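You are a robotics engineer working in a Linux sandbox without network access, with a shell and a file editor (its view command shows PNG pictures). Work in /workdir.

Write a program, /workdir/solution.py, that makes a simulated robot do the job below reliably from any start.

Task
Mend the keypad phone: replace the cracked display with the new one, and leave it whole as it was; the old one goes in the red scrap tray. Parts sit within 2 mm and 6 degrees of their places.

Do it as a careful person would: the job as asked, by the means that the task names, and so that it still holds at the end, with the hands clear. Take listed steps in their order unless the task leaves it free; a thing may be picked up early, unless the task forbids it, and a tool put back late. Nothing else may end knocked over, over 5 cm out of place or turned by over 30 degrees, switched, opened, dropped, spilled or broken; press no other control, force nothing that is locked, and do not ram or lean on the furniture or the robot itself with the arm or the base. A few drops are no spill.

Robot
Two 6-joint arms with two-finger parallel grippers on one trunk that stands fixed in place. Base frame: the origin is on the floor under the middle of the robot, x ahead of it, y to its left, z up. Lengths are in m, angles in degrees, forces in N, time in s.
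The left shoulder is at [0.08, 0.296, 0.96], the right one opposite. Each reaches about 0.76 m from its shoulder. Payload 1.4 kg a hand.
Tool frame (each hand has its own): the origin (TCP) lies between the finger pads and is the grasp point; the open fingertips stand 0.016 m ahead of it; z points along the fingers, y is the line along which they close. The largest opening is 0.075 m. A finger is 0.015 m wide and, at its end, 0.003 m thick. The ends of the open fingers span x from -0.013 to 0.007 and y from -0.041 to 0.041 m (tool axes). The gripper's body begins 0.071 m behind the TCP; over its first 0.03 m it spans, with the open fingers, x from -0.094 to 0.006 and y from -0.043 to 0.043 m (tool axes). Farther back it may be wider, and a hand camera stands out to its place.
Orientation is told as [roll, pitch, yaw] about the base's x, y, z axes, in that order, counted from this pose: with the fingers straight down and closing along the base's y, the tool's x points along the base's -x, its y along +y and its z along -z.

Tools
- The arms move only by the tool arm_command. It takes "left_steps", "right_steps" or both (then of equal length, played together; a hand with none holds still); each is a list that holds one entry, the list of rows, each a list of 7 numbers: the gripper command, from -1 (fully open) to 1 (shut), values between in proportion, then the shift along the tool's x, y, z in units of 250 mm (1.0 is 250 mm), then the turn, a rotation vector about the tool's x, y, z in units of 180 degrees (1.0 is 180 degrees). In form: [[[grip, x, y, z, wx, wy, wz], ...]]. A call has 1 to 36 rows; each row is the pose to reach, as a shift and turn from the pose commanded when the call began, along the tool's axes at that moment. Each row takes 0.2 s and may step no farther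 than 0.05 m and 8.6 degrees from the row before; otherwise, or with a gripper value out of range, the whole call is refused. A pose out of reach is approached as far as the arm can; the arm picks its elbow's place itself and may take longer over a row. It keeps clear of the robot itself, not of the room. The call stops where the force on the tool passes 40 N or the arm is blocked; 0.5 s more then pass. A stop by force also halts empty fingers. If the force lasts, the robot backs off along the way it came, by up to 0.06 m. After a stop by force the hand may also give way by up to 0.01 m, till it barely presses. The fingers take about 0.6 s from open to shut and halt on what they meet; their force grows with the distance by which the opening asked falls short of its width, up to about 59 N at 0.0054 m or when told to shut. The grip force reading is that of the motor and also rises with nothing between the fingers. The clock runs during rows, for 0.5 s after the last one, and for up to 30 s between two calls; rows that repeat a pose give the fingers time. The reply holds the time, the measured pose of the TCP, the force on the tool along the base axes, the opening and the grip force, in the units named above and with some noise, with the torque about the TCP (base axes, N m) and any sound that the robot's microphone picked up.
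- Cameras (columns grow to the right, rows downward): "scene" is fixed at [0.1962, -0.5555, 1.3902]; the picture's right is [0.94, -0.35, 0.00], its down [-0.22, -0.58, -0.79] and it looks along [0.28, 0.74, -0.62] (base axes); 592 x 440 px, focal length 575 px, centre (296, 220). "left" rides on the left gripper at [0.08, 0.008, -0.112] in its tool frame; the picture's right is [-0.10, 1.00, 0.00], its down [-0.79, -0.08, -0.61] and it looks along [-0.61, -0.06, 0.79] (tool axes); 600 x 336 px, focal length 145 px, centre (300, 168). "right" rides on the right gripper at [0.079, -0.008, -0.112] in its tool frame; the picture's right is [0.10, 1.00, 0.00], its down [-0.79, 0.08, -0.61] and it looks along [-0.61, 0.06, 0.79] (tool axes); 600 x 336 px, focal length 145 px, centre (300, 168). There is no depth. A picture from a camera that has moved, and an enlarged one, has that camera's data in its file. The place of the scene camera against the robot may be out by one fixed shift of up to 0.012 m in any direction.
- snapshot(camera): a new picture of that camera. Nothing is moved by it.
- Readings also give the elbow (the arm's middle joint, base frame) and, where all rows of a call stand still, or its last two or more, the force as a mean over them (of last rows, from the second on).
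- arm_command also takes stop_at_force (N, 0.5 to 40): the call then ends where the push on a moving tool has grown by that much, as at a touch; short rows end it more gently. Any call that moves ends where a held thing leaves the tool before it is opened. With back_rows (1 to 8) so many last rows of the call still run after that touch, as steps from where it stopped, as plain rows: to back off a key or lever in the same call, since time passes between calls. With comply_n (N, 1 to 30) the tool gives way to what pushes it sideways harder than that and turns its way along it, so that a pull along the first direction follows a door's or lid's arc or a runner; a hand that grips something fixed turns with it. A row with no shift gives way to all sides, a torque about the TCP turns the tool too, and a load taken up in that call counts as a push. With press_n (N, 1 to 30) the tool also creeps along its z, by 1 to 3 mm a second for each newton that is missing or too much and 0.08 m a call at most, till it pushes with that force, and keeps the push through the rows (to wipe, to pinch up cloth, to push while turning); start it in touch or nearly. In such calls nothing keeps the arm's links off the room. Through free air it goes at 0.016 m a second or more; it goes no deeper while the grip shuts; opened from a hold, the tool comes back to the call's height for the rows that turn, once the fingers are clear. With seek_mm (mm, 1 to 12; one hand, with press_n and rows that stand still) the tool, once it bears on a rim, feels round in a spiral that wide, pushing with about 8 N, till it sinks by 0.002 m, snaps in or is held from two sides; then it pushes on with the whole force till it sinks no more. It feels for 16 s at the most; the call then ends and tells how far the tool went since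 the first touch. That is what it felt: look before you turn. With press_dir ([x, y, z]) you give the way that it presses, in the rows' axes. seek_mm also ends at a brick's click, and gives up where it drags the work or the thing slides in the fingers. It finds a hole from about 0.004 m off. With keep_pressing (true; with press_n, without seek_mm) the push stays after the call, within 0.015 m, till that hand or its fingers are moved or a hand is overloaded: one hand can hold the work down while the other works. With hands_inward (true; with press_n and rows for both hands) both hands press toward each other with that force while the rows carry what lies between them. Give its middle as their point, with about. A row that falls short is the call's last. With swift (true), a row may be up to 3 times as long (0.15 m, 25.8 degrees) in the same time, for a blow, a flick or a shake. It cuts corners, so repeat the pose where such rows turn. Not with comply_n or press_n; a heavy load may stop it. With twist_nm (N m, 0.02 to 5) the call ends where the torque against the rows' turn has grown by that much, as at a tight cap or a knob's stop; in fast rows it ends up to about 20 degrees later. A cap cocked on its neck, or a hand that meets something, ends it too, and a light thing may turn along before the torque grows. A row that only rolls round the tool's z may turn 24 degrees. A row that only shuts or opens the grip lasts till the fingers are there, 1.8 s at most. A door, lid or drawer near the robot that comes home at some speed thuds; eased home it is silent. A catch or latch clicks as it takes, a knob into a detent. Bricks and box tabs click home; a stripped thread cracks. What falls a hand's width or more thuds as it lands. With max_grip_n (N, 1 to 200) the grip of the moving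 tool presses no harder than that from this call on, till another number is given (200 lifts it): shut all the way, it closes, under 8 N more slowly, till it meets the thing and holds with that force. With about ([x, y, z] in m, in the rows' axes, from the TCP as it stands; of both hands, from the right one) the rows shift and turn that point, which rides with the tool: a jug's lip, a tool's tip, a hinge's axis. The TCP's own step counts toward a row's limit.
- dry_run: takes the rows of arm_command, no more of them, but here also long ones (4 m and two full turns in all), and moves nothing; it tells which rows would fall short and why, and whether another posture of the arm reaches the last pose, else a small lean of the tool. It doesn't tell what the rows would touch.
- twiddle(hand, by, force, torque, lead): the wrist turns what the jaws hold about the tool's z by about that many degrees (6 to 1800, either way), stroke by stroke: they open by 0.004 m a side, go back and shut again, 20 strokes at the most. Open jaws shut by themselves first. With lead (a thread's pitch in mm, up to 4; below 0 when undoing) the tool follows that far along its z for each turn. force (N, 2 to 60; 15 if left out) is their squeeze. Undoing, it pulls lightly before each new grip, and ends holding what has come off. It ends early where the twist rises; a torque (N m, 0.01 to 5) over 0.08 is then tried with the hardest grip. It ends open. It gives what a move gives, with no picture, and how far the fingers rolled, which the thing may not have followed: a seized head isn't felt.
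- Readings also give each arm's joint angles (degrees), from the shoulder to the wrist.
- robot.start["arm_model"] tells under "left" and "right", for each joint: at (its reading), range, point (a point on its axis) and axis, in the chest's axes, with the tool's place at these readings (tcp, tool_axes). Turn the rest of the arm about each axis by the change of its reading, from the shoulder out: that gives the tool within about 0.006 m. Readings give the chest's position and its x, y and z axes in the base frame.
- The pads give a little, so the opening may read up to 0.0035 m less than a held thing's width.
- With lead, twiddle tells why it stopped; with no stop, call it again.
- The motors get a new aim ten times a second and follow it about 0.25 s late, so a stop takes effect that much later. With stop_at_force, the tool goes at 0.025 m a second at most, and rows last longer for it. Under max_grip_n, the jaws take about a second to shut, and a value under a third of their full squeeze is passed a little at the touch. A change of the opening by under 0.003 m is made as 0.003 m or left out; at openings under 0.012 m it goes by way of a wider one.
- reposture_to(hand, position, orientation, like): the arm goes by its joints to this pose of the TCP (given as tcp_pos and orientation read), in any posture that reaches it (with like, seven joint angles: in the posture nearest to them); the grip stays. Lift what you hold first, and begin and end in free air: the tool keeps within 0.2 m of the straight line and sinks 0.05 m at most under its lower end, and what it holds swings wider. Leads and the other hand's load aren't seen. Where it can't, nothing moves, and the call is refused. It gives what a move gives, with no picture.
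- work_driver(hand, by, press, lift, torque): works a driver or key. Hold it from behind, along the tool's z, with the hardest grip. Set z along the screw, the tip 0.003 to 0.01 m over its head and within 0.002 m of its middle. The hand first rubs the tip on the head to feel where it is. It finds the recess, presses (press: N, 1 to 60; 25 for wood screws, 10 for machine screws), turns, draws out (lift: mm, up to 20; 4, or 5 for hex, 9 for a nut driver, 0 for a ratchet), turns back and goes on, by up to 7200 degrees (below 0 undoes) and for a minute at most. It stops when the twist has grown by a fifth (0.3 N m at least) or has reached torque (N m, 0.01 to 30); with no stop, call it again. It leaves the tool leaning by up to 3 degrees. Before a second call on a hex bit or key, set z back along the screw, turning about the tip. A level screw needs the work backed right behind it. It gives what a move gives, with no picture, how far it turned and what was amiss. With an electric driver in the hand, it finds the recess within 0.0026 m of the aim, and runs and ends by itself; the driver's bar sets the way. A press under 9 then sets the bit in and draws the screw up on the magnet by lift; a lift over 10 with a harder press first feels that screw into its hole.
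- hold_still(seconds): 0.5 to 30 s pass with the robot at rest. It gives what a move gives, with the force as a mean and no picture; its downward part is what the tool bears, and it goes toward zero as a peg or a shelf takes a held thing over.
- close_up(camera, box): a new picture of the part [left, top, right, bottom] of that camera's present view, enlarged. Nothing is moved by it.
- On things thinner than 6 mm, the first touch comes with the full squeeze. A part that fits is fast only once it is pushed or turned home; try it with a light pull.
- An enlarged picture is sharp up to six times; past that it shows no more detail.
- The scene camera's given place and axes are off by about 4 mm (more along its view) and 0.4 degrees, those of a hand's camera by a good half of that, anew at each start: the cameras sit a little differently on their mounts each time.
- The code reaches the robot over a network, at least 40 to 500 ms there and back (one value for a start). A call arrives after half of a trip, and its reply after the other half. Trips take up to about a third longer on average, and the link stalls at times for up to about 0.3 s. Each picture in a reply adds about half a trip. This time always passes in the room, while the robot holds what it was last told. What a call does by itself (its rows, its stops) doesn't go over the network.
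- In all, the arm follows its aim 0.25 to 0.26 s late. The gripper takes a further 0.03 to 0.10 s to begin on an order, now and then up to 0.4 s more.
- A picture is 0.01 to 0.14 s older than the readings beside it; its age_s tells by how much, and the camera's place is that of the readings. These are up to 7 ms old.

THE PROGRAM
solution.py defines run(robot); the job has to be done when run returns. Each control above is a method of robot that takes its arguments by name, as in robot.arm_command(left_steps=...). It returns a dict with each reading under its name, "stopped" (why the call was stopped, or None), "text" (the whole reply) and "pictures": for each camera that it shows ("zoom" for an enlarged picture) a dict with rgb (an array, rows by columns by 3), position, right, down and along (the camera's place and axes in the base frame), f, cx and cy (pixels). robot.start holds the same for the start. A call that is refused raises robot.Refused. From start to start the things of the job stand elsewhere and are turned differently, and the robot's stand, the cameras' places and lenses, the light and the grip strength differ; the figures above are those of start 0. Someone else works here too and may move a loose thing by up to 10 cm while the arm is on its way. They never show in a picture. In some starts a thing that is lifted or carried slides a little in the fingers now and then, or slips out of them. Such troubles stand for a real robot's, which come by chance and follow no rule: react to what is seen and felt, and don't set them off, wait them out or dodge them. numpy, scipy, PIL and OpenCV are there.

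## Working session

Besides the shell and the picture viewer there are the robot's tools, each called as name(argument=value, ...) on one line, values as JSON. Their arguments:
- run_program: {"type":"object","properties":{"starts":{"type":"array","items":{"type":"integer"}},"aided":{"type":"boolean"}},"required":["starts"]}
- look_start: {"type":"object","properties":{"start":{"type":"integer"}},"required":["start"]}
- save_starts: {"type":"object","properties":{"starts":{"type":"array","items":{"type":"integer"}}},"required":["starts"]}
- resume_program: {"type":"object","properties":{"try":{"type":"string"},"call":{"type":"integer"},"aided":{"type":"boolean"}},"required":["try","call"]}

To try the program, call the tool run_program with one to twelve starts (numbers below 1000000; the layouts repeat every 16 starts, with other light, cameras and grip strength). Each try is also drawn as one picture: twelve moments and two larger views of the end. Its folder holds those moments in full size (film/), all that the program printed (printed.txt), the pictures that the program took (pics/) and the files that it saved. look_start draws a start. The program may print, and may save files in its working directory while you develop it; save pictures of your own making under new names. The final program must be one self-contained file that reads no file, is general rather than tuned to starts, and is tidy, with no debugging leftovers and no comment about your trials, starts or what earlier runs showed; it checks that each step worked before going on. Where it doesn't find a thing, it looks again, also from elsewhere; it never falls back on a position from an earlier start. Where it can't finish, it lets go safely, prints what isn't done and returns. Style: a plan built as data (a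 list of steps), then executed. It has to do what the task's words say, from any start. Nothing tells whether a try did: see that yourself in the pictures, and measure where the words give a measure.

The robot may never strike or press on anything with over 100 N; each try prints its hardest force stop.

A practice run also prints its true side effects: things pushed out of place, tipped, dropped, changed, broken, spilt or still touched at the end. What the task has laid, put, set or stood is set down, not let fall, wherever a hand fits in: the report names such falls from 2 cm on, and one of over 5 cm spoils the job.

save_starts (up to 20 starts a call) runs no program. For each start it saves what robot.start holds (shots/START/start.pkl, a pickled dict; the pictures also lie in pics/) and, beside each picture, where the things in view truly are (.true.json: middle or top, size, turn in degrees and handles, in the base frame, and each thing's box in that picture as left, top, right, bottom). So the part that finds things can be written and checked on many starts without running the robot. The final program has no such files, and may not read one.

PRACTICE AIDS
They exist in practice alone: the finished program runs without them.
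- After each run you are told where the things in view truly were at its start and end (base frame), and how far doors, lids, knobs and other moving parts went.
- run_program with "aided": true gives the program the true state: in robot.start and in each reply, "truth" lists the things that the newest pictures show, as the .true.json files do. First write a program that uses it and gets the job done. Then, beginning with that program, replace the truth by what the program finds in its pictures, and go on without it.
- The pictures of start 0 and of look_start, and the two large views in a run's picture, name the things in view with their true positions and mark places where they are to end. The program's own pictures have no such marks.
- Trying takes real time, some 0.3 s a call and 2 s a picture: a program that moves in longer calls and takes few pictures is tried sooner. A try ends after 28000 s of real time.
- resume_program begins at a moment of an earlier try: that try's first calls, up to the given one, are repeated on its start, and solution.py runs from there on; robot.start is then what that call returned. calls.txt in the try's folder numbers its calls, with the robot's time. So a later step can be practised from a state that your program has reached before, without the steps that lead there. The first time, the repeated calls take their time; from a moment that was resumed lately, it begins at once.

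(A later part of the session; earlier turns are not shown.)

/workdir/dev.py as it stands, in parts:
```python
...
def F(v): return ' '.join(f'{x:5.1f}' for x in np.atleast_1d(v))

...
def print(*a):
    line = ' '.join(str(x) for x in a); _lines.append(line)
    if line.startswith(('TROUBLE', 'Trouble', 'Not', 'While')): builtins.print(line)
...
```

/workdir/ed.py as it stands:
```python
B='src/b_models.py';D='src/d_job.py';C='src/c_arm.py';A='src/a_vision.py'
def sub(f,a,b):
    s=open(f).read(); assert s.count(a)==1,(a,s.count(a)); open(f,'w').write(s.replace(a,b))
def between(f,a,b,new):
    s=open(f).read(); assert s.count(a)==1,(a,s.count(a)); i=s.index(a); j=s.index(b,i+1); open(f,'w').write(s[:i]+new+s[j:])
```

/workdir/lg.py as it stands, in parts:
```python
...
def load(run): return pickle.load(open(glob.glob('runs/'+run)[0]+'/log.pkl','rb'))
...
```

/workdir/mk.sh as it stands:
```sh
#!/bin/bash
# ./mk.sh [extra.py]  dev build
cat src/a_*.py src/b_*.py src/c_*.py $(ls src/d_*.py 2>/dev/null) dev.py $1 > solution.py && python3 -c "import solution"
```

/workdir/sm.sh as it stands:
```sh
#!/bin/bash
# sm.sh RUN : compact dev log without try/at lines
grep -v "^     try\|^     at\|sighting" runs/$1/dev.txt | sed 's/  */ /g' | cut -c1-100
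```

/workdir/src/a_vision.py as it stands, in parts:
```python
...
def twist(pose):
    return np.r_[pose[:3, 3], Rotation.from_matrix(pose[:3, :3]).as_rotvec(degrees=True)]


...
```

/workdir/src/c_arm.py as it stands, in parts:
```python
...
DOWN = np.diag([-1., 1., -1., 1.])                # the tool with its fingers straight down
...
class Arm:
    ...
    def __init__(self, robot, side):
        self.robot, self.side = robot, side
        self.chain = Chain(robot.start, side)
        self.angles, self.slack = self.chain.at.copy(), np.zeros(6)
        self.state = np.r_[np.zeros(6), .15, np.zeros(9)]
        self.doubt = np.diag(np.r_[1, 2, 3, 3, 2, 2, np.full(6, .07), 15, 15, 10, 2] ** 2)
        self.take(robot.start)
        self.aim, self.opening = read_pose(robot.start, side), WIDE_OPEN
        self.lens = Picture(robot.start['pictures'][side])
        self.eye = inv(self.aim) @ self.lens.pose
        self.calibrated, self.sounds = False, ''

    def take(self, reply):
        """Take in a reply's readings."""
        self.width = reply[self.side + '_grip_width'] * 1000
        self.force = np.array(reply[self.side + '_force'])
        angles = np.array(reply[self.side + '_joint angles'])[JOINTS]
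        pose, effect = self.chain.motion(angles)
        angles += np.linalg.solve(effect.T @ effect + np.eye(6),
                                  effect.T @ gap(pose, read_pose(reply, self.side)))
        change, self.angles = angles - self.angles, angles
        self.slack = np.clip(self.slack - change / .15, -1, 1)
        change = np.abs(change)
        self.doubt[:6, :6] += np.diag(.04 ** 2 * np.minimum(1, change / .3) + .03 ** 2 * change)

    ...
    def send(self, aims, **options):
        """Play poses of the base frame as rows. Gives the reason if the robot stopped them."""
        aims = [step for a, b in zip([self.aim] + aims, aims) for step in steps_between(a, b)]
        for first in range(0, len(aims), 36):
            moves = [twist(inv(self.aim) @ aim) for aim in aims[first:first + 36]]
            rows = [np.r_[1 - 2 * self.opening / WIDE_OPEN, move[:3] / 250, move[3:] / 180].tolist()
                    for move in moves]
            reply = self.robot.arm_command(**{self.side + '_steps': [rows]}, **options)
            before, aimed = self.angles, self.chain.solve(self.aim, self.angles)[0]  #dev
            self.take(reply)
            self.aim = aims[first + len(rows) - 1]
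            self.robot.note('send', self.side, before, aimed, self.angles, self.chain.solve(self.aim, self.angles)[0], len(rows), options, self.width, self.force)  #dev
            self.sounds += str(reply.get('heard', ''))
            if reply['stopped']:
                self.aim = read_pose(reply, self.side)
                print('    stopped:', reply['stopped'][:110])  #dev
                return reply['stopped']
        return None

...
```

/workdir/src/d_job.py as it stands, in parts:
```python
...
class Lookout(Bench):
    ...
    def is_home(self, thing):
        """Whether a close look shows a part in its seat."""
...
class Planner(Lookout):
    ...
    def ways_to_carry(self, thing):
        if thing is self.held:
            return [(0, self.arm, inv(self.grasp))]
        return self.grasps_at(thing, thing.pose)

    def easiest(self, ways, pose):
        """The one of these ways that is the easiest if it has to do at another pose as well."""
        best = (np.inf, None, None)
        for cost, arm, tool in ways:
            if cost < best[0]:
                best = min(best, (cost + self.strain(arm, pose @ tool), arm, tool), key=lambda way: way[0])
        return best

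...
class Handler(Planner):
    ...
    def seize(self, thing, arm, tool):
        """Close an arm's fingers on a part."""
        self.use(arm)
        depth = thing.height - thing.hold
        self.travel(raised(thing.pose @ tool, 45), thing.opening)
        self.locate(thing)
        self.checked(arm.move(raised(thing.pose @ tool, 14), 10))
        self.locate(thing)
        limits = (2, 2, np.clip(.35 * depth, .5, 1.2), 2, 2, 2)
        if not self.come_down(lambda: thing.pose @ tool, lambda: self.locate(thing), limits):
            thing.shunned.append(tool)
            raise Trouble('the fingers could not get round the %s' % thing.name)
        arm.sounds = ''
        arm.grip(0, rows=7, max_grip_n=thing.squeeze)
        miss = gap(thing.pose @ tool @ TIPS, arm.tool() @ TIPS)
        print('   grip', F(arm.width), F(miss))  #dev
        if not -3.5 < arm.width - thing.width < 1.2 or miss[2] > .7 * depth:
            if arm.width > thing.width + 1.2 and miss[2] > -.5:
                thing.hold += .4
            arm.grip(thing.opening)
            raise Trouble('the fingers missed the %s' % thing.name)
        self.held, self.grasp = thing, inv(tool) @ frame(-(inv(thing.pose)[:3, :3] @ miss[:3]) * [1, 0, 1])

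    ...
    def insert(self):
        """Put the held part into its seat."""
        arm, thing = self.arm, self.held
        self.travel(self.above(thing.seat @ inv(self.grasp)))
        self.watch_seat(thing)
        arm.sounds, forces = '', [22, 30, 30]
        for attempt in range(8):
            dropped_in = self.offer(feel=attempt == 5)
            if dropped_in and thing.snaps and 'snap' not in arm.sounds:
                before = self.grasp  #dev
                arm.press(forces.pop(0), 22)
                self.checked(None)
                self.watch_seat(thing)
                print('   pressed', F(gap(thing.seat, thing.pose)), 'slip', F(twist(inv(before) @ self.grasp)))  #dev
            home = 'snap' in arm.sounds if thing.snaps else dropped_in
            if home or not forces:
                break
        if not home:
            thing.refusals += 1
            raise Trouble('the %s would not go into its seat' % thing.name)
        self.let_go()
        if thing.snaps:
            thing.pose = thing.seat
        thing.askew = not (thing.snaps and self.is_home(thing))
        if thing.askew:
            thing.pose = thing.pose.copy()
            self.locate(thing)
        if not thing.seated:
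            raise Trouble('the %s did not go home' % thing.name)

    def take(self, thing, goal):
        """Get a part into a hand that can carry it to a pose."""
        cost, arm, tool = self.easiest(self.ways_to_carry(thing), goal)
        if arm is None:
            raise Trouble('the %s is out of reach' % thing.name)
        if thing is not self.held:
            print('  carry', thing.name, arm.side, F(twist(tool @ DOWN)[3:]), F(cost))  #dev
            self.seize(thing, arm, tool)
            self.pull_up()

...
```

```bash
cd /workdir && sed -n '/^put_on cover/,/^put_on top/p' runs/063_start164/dev.txt | grep -v " try" | sed 's/  */ /g' | cut -c1-90; echo =====; sed -n '/^scrap/,/^put_on ret/p' runs/063_start173/dev.txt | grep -v strewn | sed 's/  */ /g' | cut -c1-90
```

```text
put_on cover keypad 356 543.7 80
 carry cover left -7.9 0.0 179.8 6.2
 at -0.2 -0.6 -1.2 -0.1 0.2 -0.0 0.91
 at -0.1 0.1 -0.1 0.1 0.1 -0.1 0.91
 grip 51.2 -0.1 0.1 -0.1 0.1 0.1 -0.1
 pull -2.5 16 
 held 0.3 0.0 -0.5 0.0 -0.4 0.1 0.92
 at 0.1 -0.6 0.1 0.2 0.0 -0.0 0.89
 offered 0.6 0.3 0.7 0.4 -0.4 -0.1 0.92 0.96 5.7
 press 22 22 -9.7 7.0 21.9 
 pressed 0.6 0.0 0.3 -0.9 -0.5 -0.1 slip -0.4 0.1 0.1 0.0 2.2 0.0
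Trouble in put on cover: the cover would not go into its seat
put_on cover keypad 492 753.1 89
 held -0.0 -0.0 0.2 0.0 -0.4 0.1 0.81
 down 0 0.5 0.8 -1.9 0.1 -0.0 -0.0 -2.2 1.6 6.3
 carry cover left -7.9 0.0 179.8 6.3
 at 0.6 2.1 -0.9 0.2 0.0 -0.2 0.91
 at -0.6 -1.5 -0.9 -0.1 0.1 -0.0 0.89
 grip 51.2 -0.6 -1.3 -1.0 -0.1 0.1 -0.0
 pull -3.1 16 
 held 0.4 0.1 -0.5 0.1 -0.5 0.1 0.91
 at 0.1 0.1 -0.4 -0.0 0.1 -0.2 0.9
 offered 0.8 0.2 0.8 0.1 -0.3 -0.3 0.89 0.94 5.0
 press 22 22 -9.8 8.6 22.7 snap
 pressed 0.4 -0.2 -0.1 -0.6 -0.4 -0.2 slip -0.2 -0.0 0.4 0.0 1.0 0.1
 home cover 0.2 -0.1 -0.0 0.1 0.2 0.0 0.94 310
put_on top guard 539 818.6 94
=====
scrap cracked display 182 269.2 35
 carry cracked display right 0.0 0.0 180.0 3.9
 try 0.5 -0.0 -1.1 -0.0 -0.1 -0.2
 try -0.2 -1.1 -1.2 -0.1 -0.1 0.1
 try -3.7 6.1 4.1 1.1 0.8 -0.2
 try 0.6 -1.8 -1.5 0.0 0.0 0.1
 try 0.2 -1.1 -1.6 -0.1 0.1 -0.1
 try 0.3 -0.7 -0.7 -0.0 0.1 -0.1
 at 0.3 -0.5 -1.2 -0.0 0.0 -0.1 0.89
 try -0.8 1.1 4.1 0.4 0.5 -0.1
Trouble in scrap cracked display: the fingers could not get round the cracked display
scrap cracked display 208 309.6 38
 carry cracked display right 15.7 -0.0 179.3 10.0
 try -0.0 -0.9 -1.8 -0.1 -0.1 0.1
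 try 0.4 -0.8 -0.2 -0.3 -0.2 -0.0
 at 1.2 -0.3 -0.3 -0.3 -0.2 -0.1 0.87
 grip 32.1 1.3 -0.0 -0.7 -0.2 -0.3 -0.1
 pull -1.7 21 
 held 0.1 0.0 0.2 0.1 -0.2 0.1 0.95
 held 0.0 -0.0 0.2 0.0 0.1 -0.0 0.94
 down 0 0.6 0.1 -0.9 -0.1 0.0 0.1 0.2 -0.5 6.3
put_on new display 240 355.1 43
 carry new display left 0.0 -10.0 0.0 20.0
 try 0.3 -0.3 -0.5 -0.1 -0.2 -0.1
 at 0.3 -0.0 -1.2 -0.1 -0.2 -0.1 1.0
 try 0.2 0.6 0.5 -0.0 -0.0 -0.0
 at 0.6 0.4 0.6 0.0 -0.1 -0.1 1.0
 grip 32.1 0.6 0.3 0.6 0.0 -0.1 -0.1
 pull -1.8 21 
 held -0.1 -0.1 0.1 0.0 0.2 0.0 0.98
 stopped: stopped in row 5 (left hand): the held thing left the tool; the commanded pose i
Trouble in put on new display: the new display slipped out of the fingers
put_on new display 268 400.8 45
 found new display -24.9 -0.3 29.8 -0.1 1.9 0.5 True
 sides {False: np.float64(5.903126043971644), True: np.float64(9.768542319407437)}
 carry new display right 7.9 -0.0 179.8 9.0
 askew -1.6 -0.2 0.3 0.0 2.0 0.6 0.97 0.67
 askew -1.6 -0.2 0.4 0.0 2.0 0.6 0.98 0.67
 try -0.2 -0.7 -0.9 -0.1 0.1 0.0
 askew -1.5 -0.2 0.6 -0.1 2.0 0.6 0.97 0.73
 at -0.2 -0.4 -1.5 0.0 0.0 0.1 0.97
 try -0.3 -0.2 -1.0 0.0 0.1 0.0
 askew -1.5 -0.2 0.6 -0.1 2.0 0.7 0.97 0.73
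 at -0.4 -0.4 -1.1 -0.0 0.1 0.0 0.97
 try -0.0 0.6 -0.0 0.0 0.0 -0.0
 askew -1.5 -0.2 0.5 -0.1 2.0 0.7 0.98 0.73
 at 0.2 0.5 0.1 0.1 -0.0 -0.0 0.98
 grip 32.3 0.4 0.4 0.1 0.1 -0.0 -0.1
 pull -2.2 21 
 held 0.5 0.0 0.4 -0.1 -0.4 -0.4 0.96
 try -0.5 0.5 1.5 0.2 0.2 0.1
 at -0.6 0.6 1.9 0.2 0.3 0.0 0.88
 offered -0.8 0.2 -0.1 0.2 0.5 0.0 0.86 0.99 7.3
 askew -0.4 0.3 -0.0 0.0 -0.0 0.0 0.97 0.97
put_on retainer new display 321 478.7 64
```

```bash
cd /workdir && sed -n '/^put_on cover/,/^Trouble/p' runs/063_start164/dev.txt | sed 's/  */ /g' | cut -c1-90 | sed -n '14,40p'; python3 lg.py 063_start164 383 400; python3 lg.py 063_start168 97 112
```

```text
 pressed 0.6 0.0 0.3 -0.9 -0.5 -0.1 slip -0.4 0.1 0.1 0.0 2.2 0.0
 try 0.2 -0.5 -7.3 -0.2 -0.0 -0.1
 try 0.3 0.0 -6.6 -0.1 -0.0 -0.1
 try -0.2 0.2 -6.8 -0.1 0.1 -0.1
 try -0.3 0.3 -6.5 -0.2 0.1 -0.1
 try 0.1 0.5 -6.4 -0.1 0.1 -0.0
 try 0.3 0.6 -6.2 0.1 0.0 -0.1
 try 0.3 0.3 -6.4 -0.0 0.1 -0.0
 try 0.9 0.3 -6.9 0.2 -0.4 -0.2
 try 0.8 -0.2 -6.8 0.1 -0.1 -0.2
 try 0.4 0.4 -6.8 0.2 -0.2 -0.1
 try 0.3 0.4 -6.6 0.2 -0.1 -0.1
 try 0.4 0.8 -6.5 0.3 -0.2 -0.1
 try 0.2 0.6 -6.7 0.3 -0.1 -0.1
 try 0.1 0.6 -6.6 0.3 -0.1 -0.1
 try 1.0 -0.1 -7.2 0.2 -0.0 -0.3
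 try 0.9 0.5 -6.5 0.2 -0.1 -0.2
 try 0.9 0.6 -6.3 0.2 -0.1 -0.2
 try 0.9 0.6 -6.4 0.2 -0.1 -0.2
 try 0.8 0.7 -6.4 0.2 -0.1 -0.1
 try 0.8 0.8 -6.3 0.2 -0.1 -0.2
 try 0.6 0.5 -6.5 0.2 -0.1 -0.2
 try 1.3 -0.0 -7.0 0.3 -0.2 -0.2
 try 0.7 0.2 -6.9 0.3 -0.2 -0.1
 try 0.7 0.2 -7.0 0.3 -0.2 -0.1
 try 0.6 0.1 -7.0 0.3 -0.1 -0.1
 try 0.5 0.1 -7.0 0.3 -0.1 -0.1
383 arm_ l 6 | [0.4983, 0.0346, 0.7882] [0.2, 5.2, 86.2] [-1.1, 1.1, 5.7] 0.0512  
385 arm_ l 22 press_n=22 | [0.4976, 0.0329, 0.7851] [1.1, 7.4, 86.0] [-9.7, 7.0, 21.9] 0.0512  
386 repo l 0 | [0.4976, 0.0334, 0.7886] [1.3, 7.7, 86.1] [2.0, -1.2, -0.6] 0.0512 snap 
388 arm_ l 4 | [0.4965, 0.033, 0.7896] [0.7, 6.9, 85.9] [10.8, -4.3, -5.9] 0.0512  
390 arm_ l 4 | [0.4958, 0.0333, 0.7883] [0.7, 6.5, 85.9] [-5.1, 2.0, -6.4] 0.0512  
391 arm_ l 5 | [0.4969, 0.0348, 0.7893] [0.8, 6.5, 86.2] [-3.0, 0.6, -10.1] 0.0512  
392 arm_ l 5 | [0.4967, 0.0337, 0.7891] [0.6, 6.5, 86.0] [1.0, 0.1, -8.4] 0.0512  
393 arm_ l 5 | [0.4962, 0.0338, 0.7893] [0.7, 6.3, 86.0] [-2.1, 0.1, -9.6] 0.0512  
394 arm_ l 5 | [0.497, 0.0348, 0.7887] [0.7, 6.4, 86.2] [-3.5, 1.2, -7.7] 0.0512  
395 arm_ l 5 | [0.4969, 0.0349, 0.7892] [0.8, 6.4, 86.2] [-2.4, 0.1, -10.9] 0.0512  
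396 arm_ l 5 | [0.4972, 0.0351, 0.7888] [0.8, 6.3, 86.2] [-2.2, 0.3, -7.6] 0.0512  
397 arm_ l 5 | [0.496, 0.0336, 0.7895] [0.8, 6.3, 86.0] [-3.5, 0.4, -10.1] 0.0512  
398 arm_ l 5 | [0.4969, 0.0337, 0.7889] [0.7, 6.3, 86.0] [-2.4, 1.5, -8.1] 0.0512  
399 arm_ l 5 | [0.4958, 0.0332, 0.7896] [0.8, 6.3, 85.9] [1.9, -1.1, -9.4] 0.0512  
400 arm_ l 5 | [0.498, 0.035, 0.7895] [0.4, 6.4, 86.2] [9.6, -5.0, -4.9] 0.0512  
97 arm_ l 7 | [0.4474, 0.0889, 0.7854] [-2.0, 0.6, -86.8] [-1.1, 1.0, 0.7] 0.0699  
98 arm_ l 4 | [0.4478, 0.089, 0.7854] [-1.9, 0.7, -86.8] [-2.2, 1.9, 0.1] 0.0622  
100 arm_ l 4 | [0.4491, 0.0896, 0.7934] [-1.7, 0.6, -86.6] [0.0, -0.1, -0.7] 0.0699  
101 arm_ l 4 | [0.4496, 0.0881, 0.7891] [-1.3, 0.3, -86.8] [0.0, -0.2, 1.4] 0.0699  
102 arm_ l 4 | [0.4482, 0.0891, 0.7853] [-1.7, 0.7, -86.8] [-0.4, 1.0, 0.7] 0.0622  
103 arm_ l 4 | [0.4496, 0.0895, 0.7956] [-1.3, 0.2, -86.5] [1.5, -1.4, -1.7] 0.0703  
104 arm_ l 5 | [0.453, 0.085, 0.7936] [-0.5, -0.3, -86.7] [-1.2, 1.1, 0.7] 0.0703  
105 arm_ l 4 | [0.4532, 0.0846, 0.7916] [-0.9, -0.2, -86.7] [-3.7, 2.2, -0.6] 0.0625  
106 arm_ l 4 | [0.4467, 0.0911, 0.7944] [-1.8, 0.3, -86.4] [4.5, -2.6, -0.8] 0.0703  
107 arm_ l 5 | [0.4463, 0.0889, 0.7871] [-1.8, 0.5, -86.7] [-1.1, 1.2, 1.6] 0.0703  
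108 arm_ l 4 | [0.4464, 0.0896, 0.7866] [-1.8, 0.5, -86.6] [1.4, -0.6, 0.9] 0.0622  
110 arm_ l 3 | [0.4476, 0.0915, 0.7926] [-1.6, 0.4, -86.5] [1.4, -0.9, -0.9] 0.0699  
111 arm_ l 4 | [0.4495, 0.09, 0.7872] [-1.3, 0.3, -86.3] [-2.3, 1.2, -0.4] 0.0699  
112 arm_ l 4 | [0.4515, 0.0891, 0.7871] [-1.2, 0.2, -86.4] [-3.5, 1.2, 0.6] 0.0622  
```

```bash
cd /workdir && cat > t29.py <<'E'
import pickle,glob,collections
C=collections.Counter()
for f in sorted(glob.glob('runs/0[3-6]*/log.pkl')):
    if int(f[5:8])<39: continue
    st,log=pickle.load(open(f,'rb'));i=0
    for n,kw,r in log:
        if n=='note': continue
        i+=1
        h=r.get('heard')
        if h or 'heard' in r.get('text',''):
            C[n,str(h)]+=1
            if n!='arm_command': print(f[5:18],i,n,h,repr(r['text'][-120:]))
print(C)
E
python3 t29.py
```

```text
049_start132/ 400 reposture_to pop 'hest position: [-0.0, -0.0001, 0.9599]\nchest axes: [[1.0, 0.0, 0.0001], [0.0, 1.0, 0.0], [-0.0001, 0.0, 1.0]]\nheard: pop'
063_start164/ 386 reposture_to snap 't position: [-0.0002, 0.0001, 0.9601]\nchest axes: [[1.0, 0.0, 0.0001], [0.0, 1.0, 0.0], [-0.0001, 0.0, 1.0]]\nheard: snap'
Counter({('arm_command', 'pop'): 227, ('arm_command', 'snap'): 214, ('reposture_to', 'pop'): 1, ('arm_command', 'pop, pop'): 1, ('reposture_to', 'snap'): 1})
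```

```bash
cd /workdir && python3 lg.py 049_start132 392 412; grep -n "" runs/049_start132/dev.txt | sed -n '/put_on cover/,$p' | grep -v " try" | sed 's/  */ /g' | cut -c1-100; python3 - <<'E'
import pickle,glob
for f in sorted(glob.glob('/workdir/runs/0[3-6]*/log.pkl')):
    st,log=pickle.load(open(f,'rb'));i=0
    for n,kw,r in log:
        if n=='note': continue
        i+=1
        if r.get('heard')=='pop, pop': print(f,i)
E
```

```text
393 arm_ l 5 | [0.4955, 0.056, 0.7934] [1.1, 0.1, 86.0] [-1.4, 0.2, 1.2] 0.0386  
394 arm_ l 3 | [0.4963, 0.0581, 0.7974] [1.0, 0.1, 86.3] [6.8, -3.2, -0.8] 0.0386  
395 arm_ l 4 | [0.4984, 0.0584, 0.7923] [0.8, 0.3, 86.4] [-1.3, 0.7, 1.6] 0.0386  
397 arm_ l 7 | [0.4986, 0.0578, 0.7858] [0.8, 0.6, 86.1] [1.6, 0.3, 8.8] 0.0386  
399 arm_ l 22 press_n=22 | [0.4977, 0.0569, 0.7826] [1.0, 1.1, 85.8] [-7.4, 3.7, 21.3] 0.0386 snap 
400 repo l 0 | [0.4972, 0.0564, 0.7862] [1.0, 1.3, 85.8] [1.3, -0.8, 1.3] 0.0386 pop 
402 arm_ l 4 | [0.4974, 0.0562, 0.7863] [1.0, 1.3, 85.8] [1.2, -0.7, 0.6] 0.0386  
403 arm_ l 4 | [0.4969, 0.0561, 0.7864] [1.1, 1.3, 85.7] [1.3, -0.3, 0.1] 0.0566 snap 
404 arm_ l 7 | [0.4978, 0.0559, 0.8093] [1.0, 1.4, 85.7] [-0.2, 0.7, -1.8] 0.0566  
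406 arm_ l 12 | [0.4119, 0.1875, 0.807] [-0.9, 15.2, 86.4] [3.6, 0.6, -2.1] 0.0518  
408 arm_ l 6 | [0.4094, 0.1877, 0.7729] [-0.5, 15.4, 86.5] [-2.7, 0.1, 1.8] 0.0518  
410 arm_ l 7 | [0.4093, 0.1879, 0.7584] [-0.6, 15.4, 86.5] [0.3, -0.2, 1.7] 0.0518  
411 arm_ l 4 | [0.4092, 0.188, 0.7584] [-0.6, 15.4, 86.6] [0.6, -0.9, 0.3] 0.0518  
187:put_on cover keypad 445 645.2 84
188: carry cover left -7.9 0.0 179.8 5.8
190: at 0.3 -0.3 0.5 -0.2 0.0 0.1 0.9
191: grip 51.2 -0.0 -0.2 0.4 -0.2 0.0 0.1
192: pull -1.8 16 
193: held 0.4 0.0 -0.4 0.0 -0.5 -0.1 0.89
196: at -0.2 0.3 0.2 -0.2 -0.0 0.1 0.85
197: offered 0.3 1.1 3.1 0.1 -0.5 0.1 0.93 0.92 5.4
199: at 0.6 -0.9 -1.3 -0.3 -0.2 -0.1 0.88
202: at 0.0 -0.5 -0.4 -0.3 -0.2 -0.0 0.89
203: offered 0.2 0.3 0.6 -0.1 -0.2 -0.1 0.94 0.91 5.0
204: press 22 22 -9.6 5.7 21.5 
205: pressed 0.3 0.1 0.7 -0.8 -0.5 -0.3 slip -0.2 0.1 0.1 0.0 1.3 0.0
207: at 1.2 0.2 1.5 -0.0 -0.4 0.0 0.89
209: at -1.6 -0.5 0.6 0.0 -0.2 0.0 0.88
211: at 1.0 0.1 1.5 0.2 -0.0 -0.1 0.89
213: at 0.2 0.5 0.1 0.3 0.0 0.1 0.89
214: offered 0.5 0.2 0.3 0.1 -0.9 0.1 0.89 0.88 5.7
215: press 30 22 -11.2 10.0 28.7 snap
216: pressed 0.0 -0.0 -0.5 -2.1 -1.0 0.0 slip -0.7 0.0 1.1 0.0 3.5 0.4
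217: home cover 0.0 0.0 -0.2 0.0 -0.2 0.1 0.92 266
218:put_on top guard 505 723.6 94
219: carry top guard left 0.0 0.0 180.0 0.0
221: at 0.5 0.3 -1.1 -0.0 -0.2 0.1 0.94
222: grip 57.4 -0.4 0.3 -1.4 -0.0 0.1 0.0
223: pull -2.4 16 
224: held -0.2 -0.0 -0.4 0.0 -0.9 0.0 0.92
227: at -0.3 0.6 1.3 0.1 0.4 -0.1 0.95
228: offered 0.0 0.2 1.3 0.0 0.5 -0.2 0.95 1.0 6.9
229: press 22 22 -9.2 6.9 22.3 snap
230: pressed -0.2 -0.1 0.8 -0.4 -0.1 -0.3 slip 0.1 -0.0 0.2 0.1 0.4 0.1
231: home top guard -0.3 0.1 -0.2 -0.0 -0.1 -0.1 0.99 131
232:put_on bottom guard 536 769.5 101
233: carry bottom guard right 39.0 -0.0 175.7 16.6
236: at -0.1 0.4 -0.7 0.2 -0.2 -0.2 0.86
237: grip 57.4 -0.1 0.4 -0.7 0.1 -0.2 -0.2
238: pull -2.5 26 
239: held -0.1 0.0 0.3 -0.1 2.6 -0.1 0.84
241: at 1.0 -0.2 -2.0 -0.2 -0.1 -0.2 0.9
243: at 0.8 -0.3 -0.7 -0.1 -0.2 -0.0 0.92
244: offered -0.0 0.4 1.2 0.2 -0.1 -0.1 0.91 1.0 5.7
245: press 22 22 -6.9 -6.1 21.7 snap
246: pressed -0.1 0.0 0.2 -0.8 1.2 -0.9 slip -0.1 -0.0 0.1 -0.0 0.3 -0.0
247: home bottom guard 0.3 0.0 0.3 -0.4 0.6 -0.3 0.99 102
248:check cover keypad top guard bottom guard 578 834.2 107
249: home cover 0.0 0.0 -0.2 0.3 -0.0 0.2 0.89 182
250: home keypad 0.2 -0.0 -0.0 0.1 -0.0 0.1 0.92 158
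251: home top guard -0.2 0.1 0.1 0.0 -0.1 0.0 0.96 45
252: home bottom guard 0.1 -0.1 0.0 0.2 0.1 -0.9 1.0 109
253:finish 581 838.3 109
/workdir/runs/059_start128/log.pkl 107
```

```bash
cd /workdir && python3 - <<'E'
from ed import *
sub(C, """        self.take(robot.start)
""", """        self.snapped = False        # whether the last push fit that was heard went home or came off
        self.sounds = ''  #dev
        self.take(robot.start)
""")
sub(C, "        self.calibrated, self.sounds = False, ''\n", "        self.calibrated = False\n")
sub(C, """        self.force = np.array(reply[self.side + '_force'])
""", """        self.force = np.array(reply[self.side + '_force'])  #dev
        self.sounds += str(reply.get('heard', ''))  #dev
        for sound in str(reply.get('heard', '')).split(', '):
            self.snapped = dict(snap=True, pop=False).get(sound, self.snapped)
""")
sub(C, "            self.sounds += str(reply.get('heard', ''))\n            if reply", "            if reply")
sub(D, "        arm.sounds = ''\n", "        arm.sounds = ''  #dev\n")
sub(D, "        arm.sounds, forces = '', [22, 30, 30]\n", "        arm.snapped, forces = False, [22, 30, 30]\n        arm.sounds = ''  #dev\n")
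sub(D, "thing.snaps and 'snap' not in arm.sounds:", "thing.snaps and not arm.snapped:")
sub(D, "home = 'snap' in arm.sounds if thing.snaps else dropped_in", "home = arm.snapped if thing.snaps else dropped_in")
sub(D, "not (thing.snaps and self.is_home(thing))", "not (thing.snaps and arm.snapped and self.is_home(thing))")
sub(D, """        cost, arm, tool = self.easiest(self.ways_to_carry(thing), goal)
        if arm is None:""", """        _, arm, tool = self.easiest(self.ways_to_carry(thing), goal)
        if arm is None:""")
sub(D, "F(twist(tool @ DOWN)[3:]), F(cost))", "F(twist(tool @ DOWN)[3:]), F(_))")
E
grep -n "\.force\|sounds" src/*.py | cut -c1-140; sed -i 's/TROUBLE/Trouble/' sm.sh; ./mk.sh
```

```text
src/c_arm.py:88:        self.sounds = ''  #dev
src/c_arm.py:98:        self.force = np.array(reply[self.side + '_force'])  #dev
src/c_arm.py:99:        self.sounds += str(reply.get('heard', ''))  #dev
src/c_arm.py:182:            self.robot.note('send', self.side, before, aimed, self.angles, self.chain.solve(self.aim, self.angles)[0], len(
src/c_arm.py:229:        print('    press', force, rows, F(self.force), self.sounds)  #dev
src/d_job.py:676:        arm.sounds = ''  #dev
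src/d_job.py:695:        print('   pull', F(gap(start, arm.tool())[2]), _, arm.sounds)  #dev
src/d_job.py:722:        print('   down', _, F(gap(goal, arm.tool())), F(arm.force))  #dev
src/d_job.py:749:        print('   offered', F(miss), round(self.quality, 2), round(self.hquality, 2), F(arm.force[2]))  #dev
src/d_job.py:759:        arm.sounds = ''  #dev
src/d_job.py:830:            arm.look(apply(place, 2 * thing.corners)); print('   trip', self.robot.n, arm.width, arm.force, F(arm.tool()[:3
```

```bash
cd /workdir && sed -i "/print('   trip'/d" src/d_job.py && ./mk.sh && cp -r src old/src_ctx10b
```

```text
(no output)
```

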